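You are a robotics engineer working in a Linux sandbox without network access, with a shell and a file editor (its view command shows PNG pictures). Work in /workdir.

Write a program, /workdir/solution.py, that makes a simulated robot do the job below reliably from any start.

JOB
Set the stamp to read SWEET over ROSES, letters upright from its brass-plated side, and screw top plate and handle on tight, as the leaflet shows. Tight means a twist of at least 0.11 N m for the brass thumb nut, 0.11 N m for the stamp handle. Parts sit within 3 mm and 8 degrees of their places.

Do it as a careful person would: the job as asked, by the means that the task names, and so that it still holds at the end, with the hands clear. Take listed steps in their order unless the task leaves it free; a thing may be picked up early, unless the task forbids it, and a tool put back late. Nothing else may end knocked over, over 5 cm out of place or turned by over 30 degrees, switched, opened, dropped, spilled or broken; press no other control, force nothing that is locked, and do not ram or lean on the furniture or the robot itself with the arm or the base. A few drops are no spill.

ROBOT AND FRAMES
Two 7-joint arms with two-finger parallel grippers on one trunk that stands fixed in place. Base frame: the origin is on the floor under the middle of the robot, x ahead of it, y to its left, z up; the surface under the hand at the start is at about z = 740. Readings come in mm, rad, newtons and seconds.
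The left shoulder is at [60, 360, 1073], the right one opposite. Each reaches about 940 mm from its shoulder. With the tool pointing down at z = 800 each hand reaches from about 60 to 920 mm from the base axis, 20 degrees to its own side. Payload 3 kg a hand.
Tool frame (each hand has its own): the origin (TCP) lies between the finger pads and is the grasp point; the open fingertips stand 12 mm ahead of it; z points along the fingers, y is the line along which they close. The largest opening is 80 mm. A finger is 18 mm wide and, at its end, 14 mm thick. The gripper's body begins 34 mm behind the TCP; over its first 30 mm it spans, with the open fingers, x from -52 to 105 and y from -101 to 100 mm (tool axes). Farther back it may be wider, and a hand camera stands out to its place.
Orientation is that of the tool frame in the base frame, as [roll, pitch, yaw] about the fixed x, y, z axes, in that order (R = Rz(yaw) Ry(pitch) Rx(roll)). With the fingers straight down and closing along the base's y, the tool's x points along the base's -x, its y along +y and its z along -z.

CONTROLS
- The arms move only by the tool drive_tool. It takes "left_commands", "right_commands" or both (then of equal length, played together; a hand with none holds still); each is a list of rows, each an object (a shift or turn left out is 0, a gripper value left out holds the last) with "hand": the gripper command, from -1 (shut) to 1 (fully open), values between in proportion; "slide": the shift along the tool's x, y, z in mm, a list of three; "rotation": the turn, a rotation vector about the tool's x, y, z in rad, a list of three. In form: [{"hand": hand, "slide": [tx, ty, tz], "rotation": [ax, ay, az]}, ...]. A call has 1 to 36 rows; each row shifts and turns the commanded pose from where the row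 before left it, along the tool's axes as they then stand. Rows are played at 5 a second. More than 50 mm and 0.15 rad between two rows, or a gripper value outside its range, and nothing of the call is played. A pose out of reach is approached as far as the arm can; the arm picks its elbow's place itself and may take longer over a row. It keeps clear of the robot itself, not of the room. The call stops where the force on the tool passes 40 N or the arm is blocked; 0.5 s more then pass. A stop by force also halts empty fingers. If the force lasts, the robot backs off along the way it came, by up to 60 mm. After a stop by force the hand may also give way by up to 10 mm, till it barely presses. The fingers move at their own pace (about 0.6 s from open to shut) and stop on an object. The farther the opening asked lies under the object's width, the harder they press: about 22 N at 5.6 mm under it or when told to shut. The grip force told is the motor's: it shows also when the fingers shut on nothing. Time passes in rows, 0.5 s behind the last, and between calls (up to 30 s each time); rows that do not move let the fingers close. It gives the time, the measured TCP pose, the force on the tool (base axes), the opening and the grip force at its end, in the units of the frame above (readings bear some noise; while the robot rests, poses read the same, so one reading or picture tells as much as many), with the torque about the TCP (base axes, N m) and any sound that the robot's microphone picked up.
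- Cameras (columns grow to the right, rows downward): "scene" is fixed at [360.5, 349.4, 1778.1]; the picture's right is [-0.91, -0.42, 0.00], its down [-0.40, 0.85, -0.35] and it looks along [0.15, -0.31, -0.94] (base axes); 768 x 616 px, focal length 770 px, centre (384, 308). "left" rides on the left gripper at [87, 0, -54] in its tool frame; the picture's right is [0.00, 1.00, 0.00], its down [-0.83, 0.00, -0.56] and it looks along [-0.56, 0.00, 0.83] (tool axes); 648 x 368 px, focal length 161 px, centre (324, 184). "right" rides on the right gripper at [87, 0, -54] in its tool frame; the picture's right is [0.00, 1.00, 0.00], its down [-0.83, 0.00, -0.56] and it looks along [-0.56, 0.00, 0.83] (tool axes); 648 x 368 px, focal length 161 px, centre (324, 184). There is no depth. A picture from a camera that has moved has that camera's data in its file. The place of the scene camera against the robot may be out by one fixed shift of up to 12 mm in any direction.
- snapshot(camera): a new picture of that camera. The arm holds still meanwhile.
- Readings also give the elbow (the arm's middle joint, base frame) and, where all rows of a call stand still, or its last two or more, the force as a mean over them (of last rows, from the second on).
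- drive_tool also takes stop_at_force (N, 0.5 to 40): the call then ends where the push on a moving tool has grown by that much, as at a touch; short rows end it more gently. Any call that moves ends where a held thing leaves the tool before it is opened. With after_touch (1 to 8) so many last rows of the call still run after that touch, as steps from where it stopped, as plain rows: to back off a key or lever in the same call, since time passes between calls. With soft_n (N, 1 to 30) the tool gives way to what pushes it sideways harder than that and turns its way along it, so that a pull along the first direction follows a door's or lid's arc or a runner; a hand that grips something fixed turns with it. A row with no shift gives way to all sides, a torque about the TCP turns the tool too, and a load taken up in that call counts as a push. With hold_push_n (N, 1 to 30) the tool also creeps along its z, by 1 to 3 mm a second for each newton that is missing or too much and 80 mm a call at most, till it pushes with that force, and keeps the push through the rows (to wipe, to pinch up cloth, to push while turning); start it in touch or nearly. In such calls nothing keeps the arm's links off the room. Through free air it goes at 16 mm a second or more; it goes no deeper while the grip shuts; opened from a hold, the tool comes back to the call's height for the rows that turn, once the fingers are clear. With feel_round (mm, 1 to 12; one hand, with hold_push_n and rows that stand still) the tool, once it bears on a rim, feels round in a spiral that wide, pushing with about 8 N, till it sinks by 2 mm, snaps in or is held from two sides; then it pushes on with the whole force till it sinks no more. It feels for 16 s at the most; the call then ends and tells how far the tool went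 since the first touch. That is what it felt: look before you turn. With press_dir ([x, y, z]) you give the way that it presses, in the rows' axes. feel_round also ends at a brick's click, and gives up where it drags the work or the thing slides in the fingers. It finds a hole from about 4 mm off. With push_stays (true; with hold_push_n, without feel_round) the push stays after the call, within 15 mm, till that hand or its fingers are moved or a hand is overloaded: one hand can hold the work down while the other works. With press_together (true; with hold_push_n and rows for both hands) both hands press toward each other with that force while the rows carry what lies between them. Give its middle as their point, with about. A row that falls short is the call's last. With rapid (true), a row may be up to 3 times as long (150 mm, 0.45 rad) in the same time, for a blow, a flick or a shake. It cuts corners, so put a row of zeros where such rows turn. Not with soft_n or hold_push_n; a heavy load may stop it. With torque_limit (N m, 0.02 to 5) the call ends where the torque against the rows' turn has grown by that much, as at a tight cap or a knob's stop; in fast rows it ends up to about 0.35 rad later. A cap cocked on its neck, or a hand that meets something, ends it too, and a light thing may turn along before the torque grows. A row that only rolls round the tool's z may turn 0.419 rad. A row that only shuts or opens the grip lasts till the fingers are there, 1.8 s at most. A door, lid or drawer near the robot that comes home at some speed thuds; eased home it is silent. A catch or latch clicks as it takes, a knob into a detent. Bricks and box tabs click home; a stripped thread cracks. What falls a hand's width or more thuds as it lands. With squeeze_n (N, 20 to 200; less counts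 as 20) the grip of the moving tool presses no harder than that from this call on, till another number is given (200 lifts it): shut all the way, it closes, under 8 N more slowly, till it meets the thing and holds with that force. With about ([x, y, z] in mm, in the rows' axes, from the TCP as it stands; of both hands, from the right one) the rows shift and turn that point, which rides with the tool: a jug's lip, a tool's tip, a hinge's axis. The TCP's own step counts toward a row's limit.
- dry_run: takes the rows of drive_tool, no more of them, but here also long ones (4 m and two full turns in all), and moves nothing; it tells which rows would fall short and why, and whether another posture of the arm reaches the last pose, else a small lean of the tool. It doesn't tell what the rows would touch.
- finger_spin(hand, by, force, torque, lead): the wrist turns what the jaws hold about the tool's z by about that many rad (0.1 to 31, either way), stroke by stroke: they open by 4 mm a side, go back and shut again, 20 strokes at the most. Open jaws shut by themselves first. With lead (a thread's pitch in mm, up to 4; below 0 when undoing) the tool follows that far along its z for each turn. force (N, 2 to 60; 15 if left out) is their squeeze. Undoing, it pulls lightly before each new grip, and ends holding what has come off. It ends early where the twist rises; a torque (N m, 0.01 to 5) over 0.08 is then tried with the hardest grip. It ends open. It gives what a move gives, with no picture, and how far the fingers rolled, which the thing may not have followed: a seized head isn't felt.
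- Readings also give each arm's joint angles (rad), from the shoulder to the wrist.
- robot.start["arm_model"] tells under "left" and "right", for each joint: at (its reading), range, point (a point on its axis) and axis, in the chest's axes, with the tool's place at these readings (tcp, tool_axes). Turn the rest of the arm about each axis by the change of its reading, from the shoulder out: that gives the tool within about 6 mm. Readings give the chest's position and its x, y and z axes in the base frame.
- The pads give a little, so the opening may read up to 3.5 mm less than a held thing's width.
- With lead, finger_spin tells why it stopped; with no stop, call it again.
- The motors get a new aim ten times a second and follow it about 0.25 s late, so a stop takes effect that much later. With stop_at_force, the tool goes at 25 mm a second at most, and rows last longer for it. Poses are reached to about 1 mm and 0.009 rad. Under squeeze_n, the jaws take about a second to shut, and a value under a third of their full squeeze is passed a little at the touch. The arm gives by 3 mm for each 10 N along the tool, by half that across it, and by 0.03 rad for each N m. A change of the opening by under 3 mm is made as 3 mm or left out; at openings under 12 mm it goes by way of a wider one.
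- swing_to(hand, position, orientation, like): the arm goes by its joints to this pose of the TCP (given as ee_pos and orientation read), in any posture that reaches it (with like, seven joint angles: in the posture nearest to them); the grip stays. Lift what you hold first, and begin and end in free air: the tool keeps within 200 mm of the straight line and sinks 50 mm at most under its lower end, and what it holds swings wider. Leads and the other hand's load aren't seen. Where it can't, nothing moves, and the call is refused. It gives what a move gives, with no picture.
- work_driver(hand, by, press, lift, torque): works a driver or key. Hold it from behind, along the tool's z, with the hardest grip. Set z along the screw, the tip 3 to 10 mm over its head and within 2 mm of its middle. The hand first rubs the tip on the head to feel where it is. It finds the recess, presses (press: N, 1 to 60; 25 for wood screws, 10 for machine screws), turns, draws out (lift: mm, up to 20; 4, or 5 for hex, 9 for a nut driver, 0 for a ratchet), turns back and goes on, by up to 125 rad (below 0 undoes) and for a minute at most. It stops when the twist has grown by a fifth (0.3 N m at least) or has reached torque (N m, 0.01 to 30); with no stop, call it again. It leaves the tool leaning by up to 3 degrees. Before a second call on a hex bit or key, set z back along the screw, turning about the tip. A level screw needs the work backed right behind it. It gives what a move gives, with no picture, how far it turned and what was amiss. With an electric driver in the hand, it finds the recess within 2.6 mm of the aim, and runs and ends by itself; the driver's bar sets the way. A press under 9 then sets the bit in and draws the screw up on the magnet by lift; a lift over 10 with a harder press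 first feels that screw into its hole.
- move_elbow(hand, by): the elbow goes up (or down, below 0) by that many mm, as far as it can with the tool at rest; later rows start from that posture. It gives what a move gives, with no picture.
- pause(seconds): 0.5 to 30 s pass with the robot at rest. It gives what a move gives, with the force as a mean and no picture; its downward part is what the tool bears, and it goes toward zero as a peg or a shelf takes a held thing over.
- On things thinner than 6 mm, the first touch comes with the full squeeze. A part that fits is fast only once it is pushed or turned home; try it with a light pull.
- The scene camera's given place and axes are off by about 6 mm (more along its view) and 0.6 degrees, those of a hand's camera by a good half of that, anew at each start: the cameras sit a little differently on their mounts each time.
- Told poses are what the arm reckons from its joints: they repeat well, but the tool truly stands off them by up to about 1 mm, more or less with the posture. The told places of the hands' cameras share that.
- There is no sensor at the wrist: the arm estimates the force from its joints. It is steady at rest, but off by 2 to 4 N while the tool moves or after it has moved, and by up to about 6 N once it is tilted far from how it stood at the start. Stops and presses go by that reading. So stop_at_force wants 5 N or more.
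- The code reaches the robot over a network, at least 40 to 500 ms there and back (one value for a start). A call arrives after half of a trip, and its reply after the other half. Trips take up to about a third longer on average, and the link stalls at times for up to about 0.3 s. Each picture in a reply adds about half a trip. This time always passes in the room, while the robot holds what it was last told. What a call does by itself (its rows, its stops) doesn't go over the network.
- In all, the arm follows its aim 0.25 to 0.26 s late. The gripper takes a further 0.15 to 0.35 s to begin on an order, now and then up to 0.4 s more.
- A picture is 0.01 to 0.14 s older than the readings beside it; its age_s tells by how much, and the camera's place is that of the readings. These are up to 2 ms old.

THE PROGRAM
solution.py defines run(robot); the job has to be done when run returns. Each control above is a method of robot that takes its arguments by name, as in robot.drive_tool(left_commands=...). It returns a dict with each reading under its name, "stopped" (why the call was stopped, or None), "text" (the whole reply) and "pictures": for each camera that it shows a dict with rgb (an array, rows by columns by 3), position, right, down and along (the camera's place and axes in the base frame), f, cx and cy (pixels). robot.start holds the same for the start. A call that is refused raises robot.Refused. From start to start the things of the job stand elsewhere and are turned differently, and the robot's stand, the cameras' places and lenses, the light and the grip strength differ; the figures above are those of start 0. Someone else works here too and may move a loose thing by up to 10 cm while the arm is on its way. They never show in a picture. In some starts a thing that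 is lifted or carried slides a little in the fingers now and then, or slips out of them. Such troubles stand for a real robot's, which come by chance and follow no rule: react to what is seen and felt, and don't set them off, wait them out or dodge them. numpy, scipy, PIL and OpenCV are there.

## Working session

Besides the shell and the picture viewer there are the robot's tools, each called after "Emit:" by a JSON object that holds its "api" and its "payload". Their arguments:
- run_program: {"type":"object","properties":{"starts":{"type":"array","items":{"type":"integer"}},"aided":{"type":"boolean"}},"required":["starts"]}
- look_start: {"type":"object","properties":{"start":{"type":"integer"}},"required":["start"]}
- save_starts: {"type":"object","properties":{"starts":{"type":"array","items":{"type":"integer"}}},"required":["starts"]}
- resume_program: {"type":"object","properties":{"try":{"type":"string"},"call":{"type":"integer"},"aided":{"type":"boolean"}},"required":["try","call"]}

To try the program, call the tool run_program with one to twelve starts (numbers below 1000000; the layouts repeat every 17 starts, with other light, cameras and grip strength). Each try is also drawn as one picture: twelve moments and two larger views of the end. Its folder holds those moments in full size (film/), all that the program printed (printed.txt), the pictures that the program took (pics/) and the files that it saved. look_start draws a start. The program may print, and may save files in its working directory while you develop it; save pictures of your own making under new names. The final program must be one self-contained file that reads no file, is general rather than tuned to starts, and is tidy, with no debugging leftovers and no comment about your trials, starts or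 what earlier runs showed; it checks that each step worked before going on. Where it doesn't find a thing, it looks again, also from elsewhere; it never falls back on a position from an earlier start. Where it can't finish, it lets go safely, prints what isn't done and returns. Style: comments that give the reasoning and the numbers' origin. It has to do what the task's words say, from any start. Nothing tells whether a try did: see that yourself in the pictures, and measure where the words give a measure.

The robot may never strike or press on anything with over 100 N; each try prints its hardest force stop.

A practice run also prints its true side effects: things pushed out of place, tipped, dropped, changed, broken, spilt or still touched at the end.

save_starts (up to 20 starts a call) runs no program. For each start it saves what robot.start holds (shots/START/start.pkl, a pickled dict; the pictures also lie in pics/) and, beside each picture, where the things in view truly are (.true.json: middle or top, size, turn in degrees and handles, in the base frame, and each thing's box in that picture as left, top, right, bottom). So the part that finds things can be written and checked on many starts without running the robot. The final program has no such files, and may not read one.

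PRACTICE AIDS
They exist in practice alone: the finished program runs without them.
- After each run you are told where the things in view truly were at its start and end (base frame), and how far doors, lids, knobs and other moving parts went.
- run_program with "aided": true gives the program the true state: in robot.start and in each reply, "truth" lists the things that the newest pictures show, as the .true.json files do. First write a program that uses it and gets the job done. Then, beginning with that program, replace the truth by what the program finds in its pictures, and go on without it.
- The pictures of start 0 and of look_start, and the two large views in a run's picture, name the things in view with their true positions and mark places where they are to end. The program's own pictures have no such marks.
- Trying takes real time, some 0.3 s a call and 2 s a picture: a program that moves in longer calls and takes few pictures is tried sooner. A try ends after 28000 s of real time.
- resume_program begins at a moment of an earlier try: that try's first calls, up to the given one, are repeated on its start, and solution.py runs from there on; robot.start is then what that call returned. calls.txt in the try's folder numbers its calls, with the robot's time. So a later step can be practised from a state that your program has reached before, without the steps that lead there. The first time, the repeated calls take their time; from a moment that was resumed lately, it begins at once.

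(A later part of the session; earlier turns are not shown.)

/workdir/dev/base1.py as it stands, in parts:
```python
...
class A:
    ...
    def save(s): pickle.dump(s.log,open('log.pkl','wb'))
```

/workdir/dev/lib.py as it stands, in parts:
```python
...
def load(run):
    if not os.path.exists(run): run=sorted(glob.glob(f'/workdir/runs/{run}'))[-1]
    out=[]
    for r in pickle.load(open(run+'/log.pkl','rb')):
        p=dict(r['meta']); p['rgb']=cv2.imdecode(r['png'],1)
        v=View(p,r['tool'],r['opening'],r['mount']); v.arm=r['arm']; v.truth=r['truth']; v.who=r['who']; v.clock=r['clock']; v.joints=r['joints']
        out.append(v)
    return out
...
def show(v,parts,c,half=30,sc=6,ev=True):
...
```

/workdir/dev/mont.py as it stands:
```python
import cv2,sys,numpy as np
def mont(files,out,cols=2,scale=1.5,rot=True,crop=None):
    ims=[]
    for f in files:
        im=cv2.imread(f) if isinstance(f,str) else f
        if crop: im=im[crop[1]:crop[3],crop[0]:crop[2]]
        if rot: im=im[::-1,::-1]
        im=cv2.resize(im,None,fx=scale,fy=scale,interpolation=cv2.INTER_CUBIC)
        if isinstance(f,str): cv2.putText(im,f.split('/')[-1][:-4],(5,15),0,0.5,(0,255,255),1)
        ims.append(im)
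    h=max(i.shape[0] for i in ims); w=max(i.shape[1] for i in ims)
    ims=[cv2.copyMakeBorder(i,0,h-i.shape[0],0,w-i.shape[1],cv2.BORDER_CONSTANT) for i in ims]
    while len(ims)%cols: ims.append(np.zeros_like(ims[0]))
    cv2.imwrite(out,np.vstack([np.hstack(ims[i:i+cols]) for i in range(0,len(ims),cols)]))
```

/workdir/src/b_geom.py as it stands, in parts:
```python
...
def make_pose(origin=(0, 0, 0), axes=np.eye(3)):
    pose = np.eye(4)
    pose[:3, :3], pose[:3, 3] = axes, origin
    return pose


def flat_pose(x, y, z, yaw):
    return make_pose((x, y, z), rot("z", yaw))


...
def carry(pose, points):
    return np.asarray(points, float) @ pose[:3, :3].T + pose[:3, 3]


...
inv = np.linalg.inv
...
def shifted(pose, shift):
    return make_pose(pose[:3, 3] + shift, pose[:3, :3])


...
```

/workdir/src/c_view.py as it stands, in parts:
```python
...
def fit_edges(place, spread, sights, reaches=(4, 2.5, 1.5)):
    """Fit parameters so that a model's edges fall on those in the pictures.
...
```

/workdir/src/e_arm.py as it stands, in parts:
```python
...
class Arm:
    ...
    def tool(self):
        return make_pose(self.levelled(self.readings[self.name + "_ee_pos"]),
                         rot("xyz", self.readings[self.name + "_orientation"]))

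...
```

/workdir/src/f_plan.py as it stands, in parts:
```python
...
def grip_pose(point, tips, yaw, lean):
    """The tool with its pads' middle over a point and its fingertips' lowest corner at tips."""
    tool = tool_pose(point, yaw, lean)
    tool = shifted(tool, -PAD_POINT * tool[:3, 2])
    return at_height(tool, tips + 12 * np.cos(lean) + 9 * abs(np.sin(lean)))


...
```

```bash
cd /workdir && export OMP_NUM_THREADS=1 && grep -n "survey\|MISHAP\|left the tool\|== " runs/018_start14/trace.txt | cut -c1-330 | head -20; echo; grep -n "survey\|MISHAP" runs/018_start16/trace.txt | cut -c1-330; echo; grep -n "survey\|MISHAP" runs/018_start13/trace.txt | cut -c1-300
```

```text
3:[ 56   80.5] survey [672.52  -9.11 740.  ] ['S[737 125]', 'thumb[727 220]', 'thumb[749 306]', 'T[492 105]', 'E[582 276]', 'S[635 278]', 'W[509 156]', 'handl~1.4[ 455 -175]', 'block[ 791 -281]', 'O[ 708 -298]', 'E[ 509 -153]', 'R[ 629 -305]', 'E[ 399 -101]', 'top p[548  -9]'] [array([-0.93,  0.9 , -0.77]), array([-0.53, -2.35, 
4:[ 56   80.5] ==  letter 1 of SWEET S
15:[ 87  134.7] ==  letter 2 of SWEET W
19:[ 96  152.0]      * drive_tool right stopped in row 4 (right hand): the held thing left the tool; the commanded pose is now the measured one [] [545.4, 127.6, 843.6] 0.0
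20:[ 96  152.0] !!! MISHAP in cross the right arm was stopped: stopped in row 4 (right hand): the held thing left the tool; the commanded pose is now the measured one
21:[140  205.3] survey [672.63  -9.24 740.  ] ['thumb[727 220]', 'thumb[748 305]', 'E[582 277]', 'T[492 106]', 'handl~1.4[ 455 -175]', 'O[ 708 -298]', 'block[ 791 -282]', 'E[ 509 -153]', 'R[ 630 -305]', 'E[ 399 -101]', 'top p[548  -9]'] [array([-0.55,  1.93, -1.35]), array([-0.59, -2.31,  4.22])]
22:[140  205.3] ==  letter 2 of SWEET W
25:[143  216.1] !!! MISHAP in choose its part was not found
26:[188  273.1] survey [671.99  -9.5  740.  ] ['thumb[727 220]', 'thumb[748 306]', 'E[582 277]', 'T[492 106]', 'handl~1.4[ 455 -175]', 'O[ 708 -298]', 'E[ 508 -154]', 'block[ 790 -282]', 'R[ 629 -305]', 'E[ 398 -101]', 'top p[548  -9]'] [array([-0.7 ,  1.69, -1.12]), array([-0.68, -1.73,  3.42])]
27:[188  273.1] ==  letter 2 of SWEET W
30:[191  284.4] !!! MISHAP in choose its part was not found
31:[237  341.9] survey [671.91  -9.58 740.  ] ['thumb[727 220]', 'thumb[748 306]', 'E[582 277]', 'T[492 106]', 'handl~1.4[ 455 -176]', 'O[ 708 -299]', 'block[ 791 -282]', 'E[ 509 -154]', 'R[ 629 -305]', 'E[ 398 -101]', 'top p[548 -10]'] [array([-0.73,  1.58, -1.1 ]), array([-0.61, -1.6 ,  3.48])]
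32:[237  341.9] ==  letter 2 of SWEET W
35:[240  354.4] !!! MISHAP in choose its part was not found
36:[285  410.1] survey [672.34  -9.68 740.  ] ['thumb[727 220]', 'thumb[749 305]', 'E[582 277]', 'T[492 106]', 'S[634 278]', 'handl~1.4[ 455 -175]', 'O[ 708 -299]', 'block[ 791 -282]', 'E[ 509 -154]', 'R[ 629 -305]', 'E[ 398 -101]', 'top p[548 -10]'] [array([-0.69,  1.59, -1.15]), array([-0.72, -1.46,  3.45])]
37:[285  410.1] ==  letter 2 of SWEET W
40:[288  421.2] !!! MISHAP in choose its part was not found
41:[333  473.2] survey [672.23  -9.69 740.  ] ['thumb[726 220]', 'thumb[748 305]', 'E[581 277]', 'T[492 106]', 'handl~1.4[ 455 -175]', 'O[ 708 -299]', 'block[ 790 -282]', 'E[ 509 -154]', 'R[ 629 -305]', 'E[ 398 -101]', 'top p[548 -10]'] [array([-0.81,  1.47, -1.31]), array([-0.63, -1.47,  3.54])]
42:[333  473.2] ==  letter 2 of SWEET W
45:[336  485.3] !!! MISHAP in choose its part was not found

6:[ 56   78.0] survey [721.78  89.32 740.  ] ['S[738 450]', 'S[551 312]', 'thumb[678 364]', 'thumb[558 235]', 'T[770 364]', 'E[639 306]', 'W[646 221]', 'handl~1.6[558 -65]', 'E[ 599 -199]', 'E[ 626 -125]', 'R[ 784 -157]', 'O[ 618 -254]', 'S[ 781 -117]', 'top p[597  89]'] [array([-2.3 ,  0.26,  3.22]), array([-2.95,  1.53, 10.32]
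13:[ 66  105.1] !!! MISHAP in aim the block has slid in the fingers
15:[115  165.9] survey [721.81  89.29 740.  ] ['thumb[678 364]', 'thumb[558 235]', 'T[770 364]', 'S[739 450]', 'S[551 312]', 'E[639 306]', 'W[646 221]', 'handl~1.6[558 -65]', 'E[ 599 -199]', 'E[ 626 -125]', 'O[ 618 -254]', 'R[ 784 -157]', 'S[ 781 -117]', 'top p[597  90]'] [array([-2.37, -0.07,  3.44]), array([-2.75,  1.48, 10.28
87:[289  433.6] !!! MISHAP in cross the right arm was stopped: stopped in row 5 (right hand): the held thing left the tool; the commanded pose is now the measured one
88:[333  485.7] survey [721.94  89.36 740.  ] ['thumb[558 235]', 'thumb[678 364]', 'S[551 312]', 'handl~1.6[557 -65]', 'O[ 633 -184]', 'E[ 599 -198]', 'S[ 781 -117]', 'top p[597  90]'] [array([-2.01,  0.51,  3.2 ]), array([-2.82,  0.92, 10.44])]
104:[360  531.4] !!! MISHAP in confirm the block is not where it was
105:[404  580.4] survey [722.32  89.33 740.  ] ['thumb[558 235]', 'thumb[677 364]', 'S[623 343]', 'handl~1.6[558 -65]', 'E[ 599 -198]', 'S[ 781 -117]', 'top p[597  90]'] [array([-2.35,  0.16,  3.06]), array([-2.8 ,  0.96, 10.58])]
152:[489  714.1] !!! MISHAP in cross the left arm was stopped: stopped in row 4 (left hand): the held thing left the tool; the commanded pose is now the measured one
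154:[491  716.3] !!! MISHAP in cross the left arm was stopped: stopped in row 3 (left hand): the force on the tool passed its limit at 40 N (the readings are from after the stop); the commanded pose is now the measured one
179:[535  767.8] survey [722.22  89.24 740.  ] ['thumb[558 235]', 'thumb[677 364]', 'handl~1.6[558 -65]', 'top p[595  91]'] [array([-2.14,  0.2 ,  3.16]), array([-2.92,  1.21, 10.59])]
432:[746 1167.5] !!! MISHAP in insert the thumb nut did not enter
464:[796 1226.1] survey [722.72  89.88 740.  ] ['thumb[679 364]', 'handl~1.6[558 -65]'] [array([-2.3 ,  0.29,  3.13]), array([-2.84,  1.35, 10.55])]

3:[ 56   78.9] survey [671.79  89.7  740.  ] ['S[563 383]', 'block[686 460]', 'T[473 211]', 'W[586 331]', 'thumb[515 201]', 'handl~1.6[ 619 -195]', 'O[ 810 -160]', 'S[ 736 -122]', 'R[514 -91]', 'E[ 493 -129]', 'thumb[558 -31]', 'E[549 -64]', 'E[598 -44]', 'top p[546  90]'] [array([-0.63,  1.77,  5.6
45:[159  229.3] !!! MISHAP in insert the block has slid in the fingers
47:[209  293.4] survey [671.34  89.82 740.  ] ['S[686 460]', 'T[474 211]', 'thumb[516 201]', 'handl~1.6[ 619 -195]', 'O[ 810 -159]', 'S[ 736 -122]', 'R[513 -92]', 'E[ 491 -128]', 'thumb[557 -30]', 'E[548 -65]', 'top p[546  90]'] [array([-0.46,  1.4 ,  6.29]), array([ 0.74, -1.62, -5.58])]
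97:[342  494.1] !!! MISHAP in cross the left arm was stopped: stopped in row 9 (left hand): the held thing left the tool; the commanded pose is now the measured one
98:[385  544.3] survey [671.49  89.79 740.  ] ['thumb[515 201]', 'handl~1.6[ 619 -195]', 'S[ 736 -123]', 'thumb[557 -30]', 'E[548 -64]', 'top p[547  90]'] [array([-0.45,  1.08,  6.15]), array([ 0.62, -1.75, -5.57])]
120:[436  620.3] !!! MISHAP in choose its part was not found
121:[479  671.2] survey [672.03  89.36 740.  ] ['thumb[515 201]', 'handl~1.6[ 619 -195]', 'thumb[558 -31]', 'top p[547  90]'] [array([-0.76,  1.12,  6.21]), array([ 0.3 , -1.65, -5.34])]
123:[479  671.2] !!! MISHAP in choose its part was not found
124:[523  728.7] survey [671.72  89.51 740.  ] ['thumb[515 201]', 'handl~1.6[ 619 -196]', 'thumb[558 -30]', 'top p[546  90]'] [array([-0.91,  1.04,  6.12]), array([ 0.46, -1.53, -5.51])]
126:[523  728.7] !!! MISHAP in choose its part was not found
128:[567  788.9] survey [671.37  89.76 740.  ] ['thumb[515 200]', 'handl~1.6[ 618 -194]', 'thumb[558 -30]', 'top p[546  89]'] [array([-0.93,  1.36,  6.03]), array([ 0.52, -2.02, -5.43])]
130:[567  788.9] !!! MISHAP in choose its part was not found
```

```bash
cd /workdir && sed -n 1,32p runs/018_start10/trace.txt | cut -c1-220; cat > /tmp/reg.py <<'EOF'
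import re,glob,numpy as np
R=[]
for f in sorted(glob.glob('runs/018*/trace.txt')):
    dz=None
    for l in open(f):
        m=re.search(r'recog #\d+ \(.*dz (\S+)',l)
        if m: dz=float(m.group(1))
        m=re.search(r'holder #.*dz (\S+)',l)
        if m: hz=float(m.group(1))
        m=re.search(r'face aim (\S+) tool-frame shift \[\s*(\S+)\s+(\S+)',l)
        if m: R.append([dz,hz,float(m.group(2)),float(m.group(3)),0,int(f.split('start')[1].split('/')[0])])
        if 'peck' in l and R and R[-1][4]>=0: R[-1][4]+=1
        if 'gap' in l and R and R[-1][4]>0: R[-1][4]*=-1
R=np.array(R); R[:,4]=abs(R[:,4]); np.set_printoptions(suppress=True,precision=2,linewidth=200)
print(len(R),'dz sd',R[:,0].std(),R[:,0].mean(),'hz',R[:,1].std(),R[:,1].mean())
ok=abs(R[:,2])<3.5
print('corr dz,off',np.corrcoef(R[ok,0],R[ok,2])[0,1],np.polyfit(R[ok,0],R[ok,2],1),'off sd',R[ok,2].std())
print(R[(abs(R[:,0])>0.7)|(R[:,4]>1)|(abs(R[:,2])>1.3)])
EOF
python3 /tmp/reg.py
```

```text
[  9   17.6]     gap left -0.3
[ 35   54.2]     gap right 0.9
[ 56   76.8] survey [672.51 -60.13 740.  ] ['handl~1.4[408  71]', 'thumb[609 225]', 'S[506 109]', 'T[709 302]', 'E[555 202]', 'W[653 209]', 'S[619  44]', 'block~1.6[ 467 -204]', 'block~1.6[ 459 -296]', 'block[ 742 -239]'
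[ 56   76.8] ==  letter 1 of SWEET S
[ 56   76.8]   plan seat S [506. 109. 765.] tilt 0.0 right cost 1.1 [-0.25  0.  ] > [1.57 0.  ] [689. -16.] 37.0
[ 59   92.1]   recog #22 ('S', 0.92, array([ 0.19, -0.05,  0.  ])) dz -0.47 T:block [-0.32 -0.14  0.  ] tilt 0
[ 64   99.3]   picked w 18.2 miss [-0.98 -0.12  0.03]
[ 67  104.0]   holder #23 [672.66 -59.77] 1.3 [-0.2  -0.12] -0.9 dz 0.60
[ 67  104.0]   face aim 0.79 tool-frame shift [-0.8 -0.2 -0. ] T:block [-0.03 -0.14 -0.66] tilt 1
[ 70  109.0]     peck [0. 0.] -> [ 0.06 -0.39  7.67] False [0.7, 0.0, -0.7]
[ 78  120.5]     gap right -0.4
[ 80  122.1]   holder #24 [672.92 -59.72] 2.5 [-0.28 -0.14] -2.2 dz 0.29
[ 80  122.1]   face verify 0.93 tool-frame shift [-0.2 -0.1  0. ] T:block [-0.72 -0.35  0.  ] tilt 0
[ 80  122.1] ==  letter 2 of SWEET W
[ 80  122.1]   plan seat W [653. 209. 765.] tilt 0.0 left cost 1.1 [-0.2  0. ] > [-1.57  0.  ] [690. -38.] 37.0
[ 84  129.8]   recog #25 ('W', 0.92, array([ 0.09, -0.44,  0.  ])) dz -0.58 T:block [-0.15  0.24  0.  ] tilt 0
[ 88  136.3]   picked w 18.2 miss [ 0.01 -0.14  0.62]
[ 91  141.1]   holder #26 [672.29 -60.2 ] -0.5 [ 0.06 -0.06] -0.9 dz 0.21
[ 91  141.1]   face aim 0.79 tool-frame shift [ 0.2  0.6 -0. ] T:block [ 0.22  0.3  -0.39] tilt 1
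[ 96  148.8]     peck [0. 0.] -> [-0.08  0.06  8.49] False [0.4, -1.8, 0.8]
[104  159.9]     gap left 0.2
[106  161.4]   holder #27 [672.33 -59.92] -0.3 [ 0.59 -0.24] -1.9 dz 0.17
[106  161.4]   face verify 0.93 tool-frame shift [-0.1  0.1  0. ] T:block [-0.07  0.3   0.  ] tilt 0
[106  161.4] ==  letter 3 of SWEET E
[106  161.4]   plan seat E [555. 202. 765.] tilt 0.0 right cost 1.0 [1.94 0.  ] > [1.57 0.  ] [690. -60.] 37.0
[110  171.5]   recog #28 ('E', 0.93, array([0.2 , 0.04, 0.  ])) dz -0.30 T:block [-0.14 -0.03  0.  ] tilt 0
[114  177.8]   picked w 18.2 miss [ 0.62 -0.01 -0.09]
[117  181.2]   holder #29 [672.61 -60.07] 0.4 [ 0.43 -0.04] -0.9 dz 0.08
[117  181.2]   face aim 0.85 tool-frame shift [0.7 0.1 0. ] T:block [ 0.13  0.46 -0.27] tilt 0
[122  187.8]     peck [0. 0.] -> [ 0.36 -0.66  9.17] False [0.1, -0.9, 0.2]
[130  198.7]     gap right 0.0
[132  199.7]   holder #30 [672.37 -60.06] 1.7 [0.58 0.14] -0.5 dz 0.56
69 dz sd 0.4042093160511329 -0.012753623188405798 hz 0.3615461325545239 0.04057971014492755
corr dz,off -0.2769537248756029 [-0.76 -0.29] off sd 1.1336069188500246
[[ 0.08  0.02 -2.    0.4  14.   10.  ]
 [-0.95  0.8   1.8   0.5   1.   10.  ]
 [-0.17 -0.17 -2.3   0.1   1.   10.  ]
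 [ 0.   -0.38 -1.6   0.3   1.   10.  ]
 [-0.28  0.19  1.4   0.2   1.   11.  ]
 [ 0.04  0.18  1.7  -0.2   1.   11.  ]
 [ 0.02 -0.18 -1.8   0.4   1.   11.  ]
 [-0.13 -0.37 -1.4   0.2   1.   11.  ]
 [ 0.07  0.44 -1.7  -0.4   1.   12.  ]
 [ 0.    0.8   4.6   0.2   0.   12.  ]
 [-0.33 -1.3  -0.2  -0.4   2.   13.  ]
 [-0.57  0.13  1.7  -1.6   4.   13.  ]
 [-0.23  0.18  3.9  -0.3   1.   13.  ]
 [ 0.36 -0.04 -0.8   0.3   4.   13.  ]
 [ 0.56 -0.1   2.3  -0.5   2.   13.  ]
 [ 0.11 -0.53 -2.4  -0.4   1.   13.  ]
 [ 0.48  0.59 -1.7  -0.2   2.   14.  ]
 [ 0.02  0.13  4.1  -0.8   0.   16.  ]
 [ 1.09  0.23 -0.7   1.2   5.    8.  ]
 [-0.11 -0.6  -1.6   0.7   1.    8.  ]
 [ 1.65  0.03 -1.7   1.2  25.    8.  ]
 [ 0.08 -0.18 -1.7   0.3   2.    9.  ]
 [ 0.09 -0.04 -1.7  -0.6   3.    9.  ]
 [ 0.43  0.01 -3.    0.2   1.    9.  ]]
```

```bash
cd /workdir && grep -n -B5 -A18 "face aim .* shift \[-2\.  " runs/018_start10/trace.txt | cut -c1-170; echo; grep -n -B2 -A30 "dz 1.65" runs/018_start8/trace.txt | cut -c1-150
```

```text
34-[132  199.7] ==  letter 4 of SWEET E
35-[132  199.7]   plan seat E [ 598. -196.  765.] tilt 0.0 right cost 1.9 [2.31 0.  ] > [0. 0.] [690. -82.] 37.0
36-[135  202.8]   recog #31 ('E', 0.95, array([ 0.08, -0.64,  0.  ])) dz 0.08 T:block [-0.74  0.56  0.  ] tilt 0
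37-[139  209.1]   picked w 18.2 miss [-0.07  0.15  0.28]
38-[142  214.5]   holder #32 [672.25 -60.55] 1.0 [0.61 0.38] 0.3 dz 0.02
39:[142  214.5]   face aim 0.8 tool-frame shift [-2.   0.4  0. ] T:block [-1.87 -0.85  0.05] tilt 4
40-[144  217.9]     peck [0. 0.] -> [-0.42  0.25 15.64] True [1.3, 0.7, 1.5]
41-[147  221.3]     peck [0.6 0. ] -> [ 0.78 -0.15 15.64] True [1.1, 0.9, 0.8]
42-[152  226.4]     peck [-0.45 -0.9 ] -> [-0.42 -0.55 15.64] True [-0.8, 1.4, 0.1]
43-[158  232.2]     peck [0.75 0.9 ] -> [ 0.98  0.95 15.74] True [-0.9, -0.1, 0.3]
44-[161  235.8]     peck [-0.45  1.2 ] -> [-0.12  1.65 15.84] True [-0.5, 0.2, -1.0]
45-[164  238.8]     peck [ 0.75 -1.2 ] -> [ 1.08 -1.55 15.94] True [-0.6, -0.4, -0.6]
46-[170  244.8]     peck [-1.65  0.  ] -> [-0.62  0.15 15.74] True [1.1, -1.7, 1.2]
47-[176  250.4]     peck [-0.3 -1.5] -> [-0.22 -1.35 15.74] True [-2.0, 0.0, 0.5]
48-[182  256.0]     peck [-1.8  0. ] -> [-1.92 -0.55 15.84] True [-0.4, 0.4, 0.3]
49-[185  259.4]     peck [-1.8   0.75] -> [-0.82  0.05 15.94] True [-0.7, -0.4, 1.3]
50-[191  265.3]     peck [ 1.8 -0.3] -> [ 1.58 -0.85 15.64] True [-0.5, -0.2, 0.5]
51-[197  270.9]     peck [-1.35  1.5 ] -> [-1.32  1.75 15.84] True [1.1, 0.6, 0.5]
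52-[203  277.1]     peck [0.75 0.3 ] -> [ 1.08  0.45 15.64] True [0.1, 0.0, -0.9]
53-[209  283.4]     peck [2.25 0.45] -> [ 1.48 -0.35  8.34] False [0.8, 0.0, 0.6]
54-[217  294.3]     gap right -0.3
55-[219  295.8]   holder #33 [672.56 -60.44] 0.8 [ 0.05 -0.05] -2.4 dz -0.27
56-[219  295.8]   face verify 0.91 tool-frame shift [-0.1 -0.2 -0. ] T:block [-0.67  0.72  0.  ] tilt 0
57-[219  295.8] ==  letter 5 of SWEET T

62-[216  315.6]     touch in put_down [0.08 0.1  8.31] [-0.1, -0.9, 2.9]
63-[218  318.6]   plan seat R [380. 160. 756.] tilt 0.0 right cost 1.2 [0.01 0.  ] > [1.57 0.  ] [704.  34.] 37.0
64:[222  325.9]   recog #38 ('R', 0.92, array([1.6, 0.5, 0. ])) dz 1.65 T:block [-1.38 -0.55  0.  ] tilt 0
65-[227  333.2]   picked w 18.0 miss [-0.38 -0.05  0.16]
66-[230  337.5]   holder #39 [720.75  -9.24] -0.4 [-0.77 -0.98] -1.5 dz 0.03
67-[230  337.5]   face aim 0.77 tool-frame shift [-1.7  1.2  0. ] T:block [ 1.25 -3.69  1.93] tilt 1
68-[232  341.7]     peck [0. 0.] -> [ 0.15  0.42 14.38] True [0.3, 0.2, 1.4]
69-[235  344.9]     peck [ 0.  -0.3] -> [ 0.35 -0.28 14.28] True [0.3, 0.7, 2.1]
70-[241  350.9]     peck [-0.45 -0.3 ] -> [-0.35 -0.18 14.08] True [-0.1, 0.7, 1.8]
71-[247  356.9]     peck [-0.6   0.45] -> [-0.25  0.82 13.98] True [-1.6, 0.7, 2.2]
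72-[250  360.6]     peck [0.75 0.45] -> [ 0.75  0.82 14.18] True [-0.4, -0.6, 1.3]
73-[254  364.9]     peck [-0.75  0.3 ] -> [-0.25  0.52 14.38] True [-0.5, -0.3, 3.3]
74-[260  371.2]     peck [0.9 0. ] -> [ 0.95 -0.18 14.28] True [0.0, 1.0, 2.5]
75-[266  377.3]     peck [ 0.   -0.75] -> [ 0.45 -1.48 14.38] True [0.2, 1.5, 2.2]
76-[269  380.8]     peck [ 0.   -0.75] -> [-0.15 -0.38 14.38] True [0.1, 0.8, 0.7]
77-[272  384.4]     peck [ 0.45 -0.75] -> [ 1.45 -0.78 14.28] True [-0.4, 1.2, 0.2]
78-[278  390.2]     peck [ 0.45 -0.75] -> [ 1.25 -0.98 14.28] True [1.4, 0.3, 2.9]
79-[281  393.9]     peck [ 0.45 -0.75] -> [ 0.35 -0.28 14.38] True [1.4, 1.6, 1.9]
80-[285  398.6]     peck [ 0.45 -0.75] -> [ 0.65 -0.98 14.28] True [-0.7, 0.7, 2.8]
81-[291  404.9]     peck [0.9 0.3] -> [ 1.55  1.02 14.18] True [-0.3, -0.3, 2.2]
82-[295  408.9]     peck [0.9 0.3] -> [ 0.85  0.52 14.28] True [0.5, 0.0, 0.8]
83-[301  414.7]     peck [ 1.05 -0.15] -> [ 0.25  0.42 14.28] True [-0.9, -0.2, 0.1]
84-[304  418.1]     peck [ 1.05 -0.15] -> [ 0.75  0.12 14.18] True [-0.6, 0.8, 2.1]
85-[307  421.7]     peck [ 0.   -0.75] -> [-0.05 -0.68 14.28] True [0.6, 1.8, 2.6]
86-[313  427.4]     peck [ 1.2  -0.15] -> [ 1.45 -0.98 14.28] True [0.0, 1.0, 1.9]
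87-[319  433.2]     peck [ 1.2  -0.15] -> [ 1.35  0.12 14.38] True [-0.3, -0.4, 2.5]
88-[322  436.8]     peck [ 0.75 -0.6 ] -> [ 1.35 -0.88 14.18] True [-0.1, 0.6, 2.3]
89-[325  440.4]     peck [ 0.6  -0.75] -> [ 0.65 -0.08 14.28] True [-0.5, 0.7, 1.8]
90-[330  445.7]     peck [ 0.6  -0.75] -> [ 1.15 -0.68 14.38] True [-0.4, 0.4, 1.2]
91-[334  450.2]     peck [ 0.45 -0.75] -> [ 1.35 -0.58 14.28] True [1.0, 1.0, 0.4]
92-[339  455.1]     peck [ 0.45 -0.75] -> [ 0.85 -0.88 14.28] True [1.2, 0.6, 2.4]
93-[340  455.9] !!! MISHAP in insert the block did not enter
94-[345  465.5]     touch in put_down [0.72 0.75 8.35] [0.1, 0.4, 1.3]
```

```bash
cd /workdir && export OMP_NUM_THREADS=1 && cat > dev/t10.py <<'EOF'
exec(open('dev/lib.py').read())
ims=[]
for run,idx in (('018_start10',(23,26,32,41)),('018_start8',(39,)),('018_start13',None),('018_start14',None)):
    V=load(run)
    if idx is None: idx=[i for i,v in enumerate(V) if 'aim' in v.who][:(4 if '13' in run else 3)]
    for i in idx:
        v=V[i]; c=carry(v.tool,(0,0,20)); 
        if 'aim' not in v.who: continue
        ims.append(show(v,[],c,half=36,sc=4,ev=False))
mont(ims,'viz/a.png',cols=4,scale=1)
EOF
python3 dev/t10.py
```

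```text
(no output)
```

View /workdir/viz/a.png

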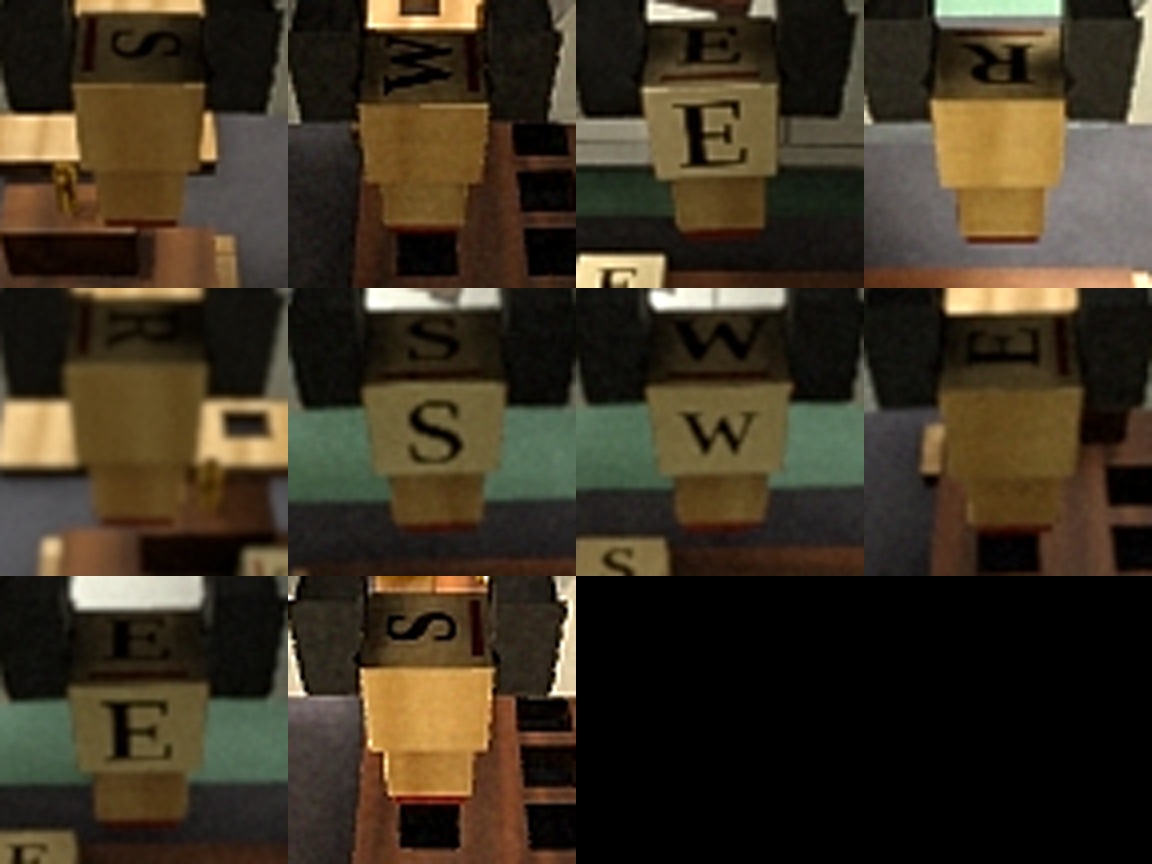

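```bash
cd /workdir && export OMP_NUM_THREADS=1 && cat > dev/t11.py <<'EOF'
exec(open('dev/lib.py').read())
import re
R=[]
for f in sorted(glob.glob('runs/018*/trace.txt')):
    run=f.split('/')[1]; V=load(run); L=open(f).read().split('\n'); J=pickle.load(open(f'runs/{run}/jobs.pkl','rb'))
    for n,l in enumerate(L):
        m=re.search(r'face aim (\S+) tool-frame shift \[\s*(\S+)\s+(\S+)',l)
        if not m: continue
        i=int(re.search(r'#(\d+)',L[n-1]).group(1)); v=V[i]; a=float(m.group(2))
        miss=[float(x) for x in re.search(r'miss \[(.*)\]',L[n-2]).group(1).split()] if 'miss' in L[n-2] else None
        if miss is None: continue
        pl=[x for x in L[max(0,n-6):n] if 'plan seat' in x][-1]; lean=float(re.findall(r'\[([^\]]*)\]',pl.split('cost')[1])[0].split()[1])
        hold=inv(grip_pose(np.zeros(3),32-7.5,0,lean))@flat_pose(0,0,0,0); hold=shifted(hold,np.array(miss)*(1,0,1))
        pose=v.tool@hold
        ys=np.linspace(-5,5,9); E=np.array([[(-7.5,y,3),(0,1,0),(0,0,-1)] for y in ys],float)
        g=np.log(v.rgb[...,1].astype(np.float32)+8)
        x,sh=fit_edges(lambda x:pose@make_pose((-x[0],0,0)),(5,),lambda p:[(v,g,0.05,E)],(5,2.5))
        P=[]
        for k in L[n+1:]:
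            if 'peck' not in k: break
            P.append([float(z) for z in re.findall(r'\[([^\]]*)\]',k.split('->')[1])[0].split()])
        if not P: P=[[np.nan]*3]
        e=(v.tool[:3,:3].T@np.array([P[-1][0],P[-1][1],0]))
        R.append([int(run.split('start')[1]),i,a,x[0],sh,0.8*a-e[0],-e[1],len(P),P[0][2],P[-1][2]])
R=np.array(R); np.save('/tmp/R.npy',R)
print('start view top foot share | entered at x,y | pecks z_first z_last')
print(R[(R[:,7]>1)|(abs(R[:,2]-R[:,3])>0.8)|(abs(R[:,2])>2)])
ok=(R[:,9]<11); 
for cols in ([2],[3],[2,3]):
    A=np.c_[R[ok][:,cols],np.ones(ok.sum())]; c=np.linalg.lstsq(A,R[ok,5],rcond=None)[0]; print(cols,c,(A@c-R[ok,5]).std())
print((R[ok,2]-R[ok,3]).mean(),(R[ok,2]-R[ok,3]).std(), R[:,4].min())
EOF
python3 dev/t11.py
```

```text
start view top foot share | entered at x,y | pecks z_first z_last
[[10.   29.    0.7   3.37  1.   -0.1   0.36  1.    9.17  9.17]
 [10.   32.   -2.   -0.58  1.   -0.12  0.36 14.   15.64  8.34]
 [10.   47.   -2.3  -2.25  1.   -1.62  0.16  1.    9.4   9.4 ]
 [10.   55.    0.1   1.02  0.67  0.51 -0.24  1.    8.74  8.74]
 [11.   26.    1.2   0.3   1.    0.52  0.57  1.    8.43  8.43]
 [11.   29.   -1.2   3.76  1.   -1.05 -0.07  1.    8.34  8.34]
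 [11.   41.   -1.4   0.6   0.78 -0.8   0.13  1.    7.66  7.66]
 [11.   44.    0.6   4.04  1.    0.78 -0.54  1.    9.63  9.63]
 [11.   47.   -0.7   4.05  1.   -0.96  0.04  1.    8.29  8.29]
 [11.   50.   -0.9   2.45  1.   -0.87 -0.01  1.    7.94  7.94]
 [12.   29.   -0.2   0.89  1.   -0.29 -0.31  1.    9.01  9.01]
 [12.   32.   -1.7   0.59  0.78 -1.53 -0.14  1.    9.27  9.27]
 [12.   38.   -0.3   1.06  1.   -0.16 -0.03  1.    8.9   8.9 ]
 [12.   43.    4.6   4.76  0.89   nan   nan  1.     nan   nan]
 [12.   65.   -0.5   0.72  1.   -0.57 -0.34  1.    8.94  8.94]
 [13.   26.   -0.2   0.43  1.    1.1  -0.26  2.   14.73  9.83]
 [13.   29.    1.7   2.01  0.89  0.49 -1.62  4.   16.7   8.3 ]
 [13.   32.    3.9   3.05  1.    3.9   0.01  1.   18.11 18.11]
 [13.   57.   -0.8   3.87  1.   -0.05 -0.19  4.   15.69  9.59]
 [13.   60.    2.3   2.79  0.89  1.27 -0.37  2.   17.44 10.64]
 [13.   63.   -0.1   4.58  1.   -0.08  0.15  1.    9.07  9.07]
 [13.   87.   -2.4  -1.77  0.89 -1.14  0.13  1.    8.75  8.75]
 [13.   90.    0.3   1.31  0.89  0.31 -0.74  1.   10.01 10.01]
 [14.   23.   -1.7  -1.16  0.89 -0.61 -0.22  2.   16.    8.9 ]
 [16.   23.    4.1   2.25  1.     nan   nan  1.     nan   nan]
 [16.   54.   -0.5   0.33  1.   -0.17 -0.29  1.    7.81  7.81]
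 [ 8.   26.   -0.7   0.1   1.    0.64  0.37  5.   14.84  8.44]
 [ 8.   29.   -1.    4.58  1.   -1.28  0.04  1.    8.74  8.74]
 [ 8.   32.   -1.6   0.    0.   -2.11 -0.21  1.    7.72  7.72]
 [ 8.   35.   -0.1  -1.46  0.89 -0.12  0.42  1.    8.47  8.47]
 [ 8.   39.   -1.7  -0.61  1.   -2.23  0.86 25.   14.38 14.28]
 [ 9.   23.    1.2   0.15  1.    1.54  0.36  1.    9.06  9.06]
 [ 9.   28.   -0.4   1.98  1.    0.06 -0.02  1.    9.02  9.02]
 [ 9.   31.   -1.7  -1.32  1.   -0.63  0.57  2.   15.53  8.33]
 [ 9.   34.   -1.7  -1.08  1.   -0.42 -0.18  3.   15.77  8.17]
 [ 9.   37.   -0.69  0.33  1.   -0.38  0.07  1.    8.99  8.99]
 [ 9.   40.    1.3   2.78  0.89  0.88  0.01  1.    7.92  7.92]
 [ 9.   53.   -3.    2.83  1.   -2.05  0.08  1.    7.98  7.98]]
[2] [0.65 0.11] 0.4519680421012034
[3] [ 0.11 -0.15] 0.8419375476988066
[2, 3] [ 0.68 -0.06  0.16] 0.44232478917901186
-0.9572666004376105 1.6175133921061302 0.0
```

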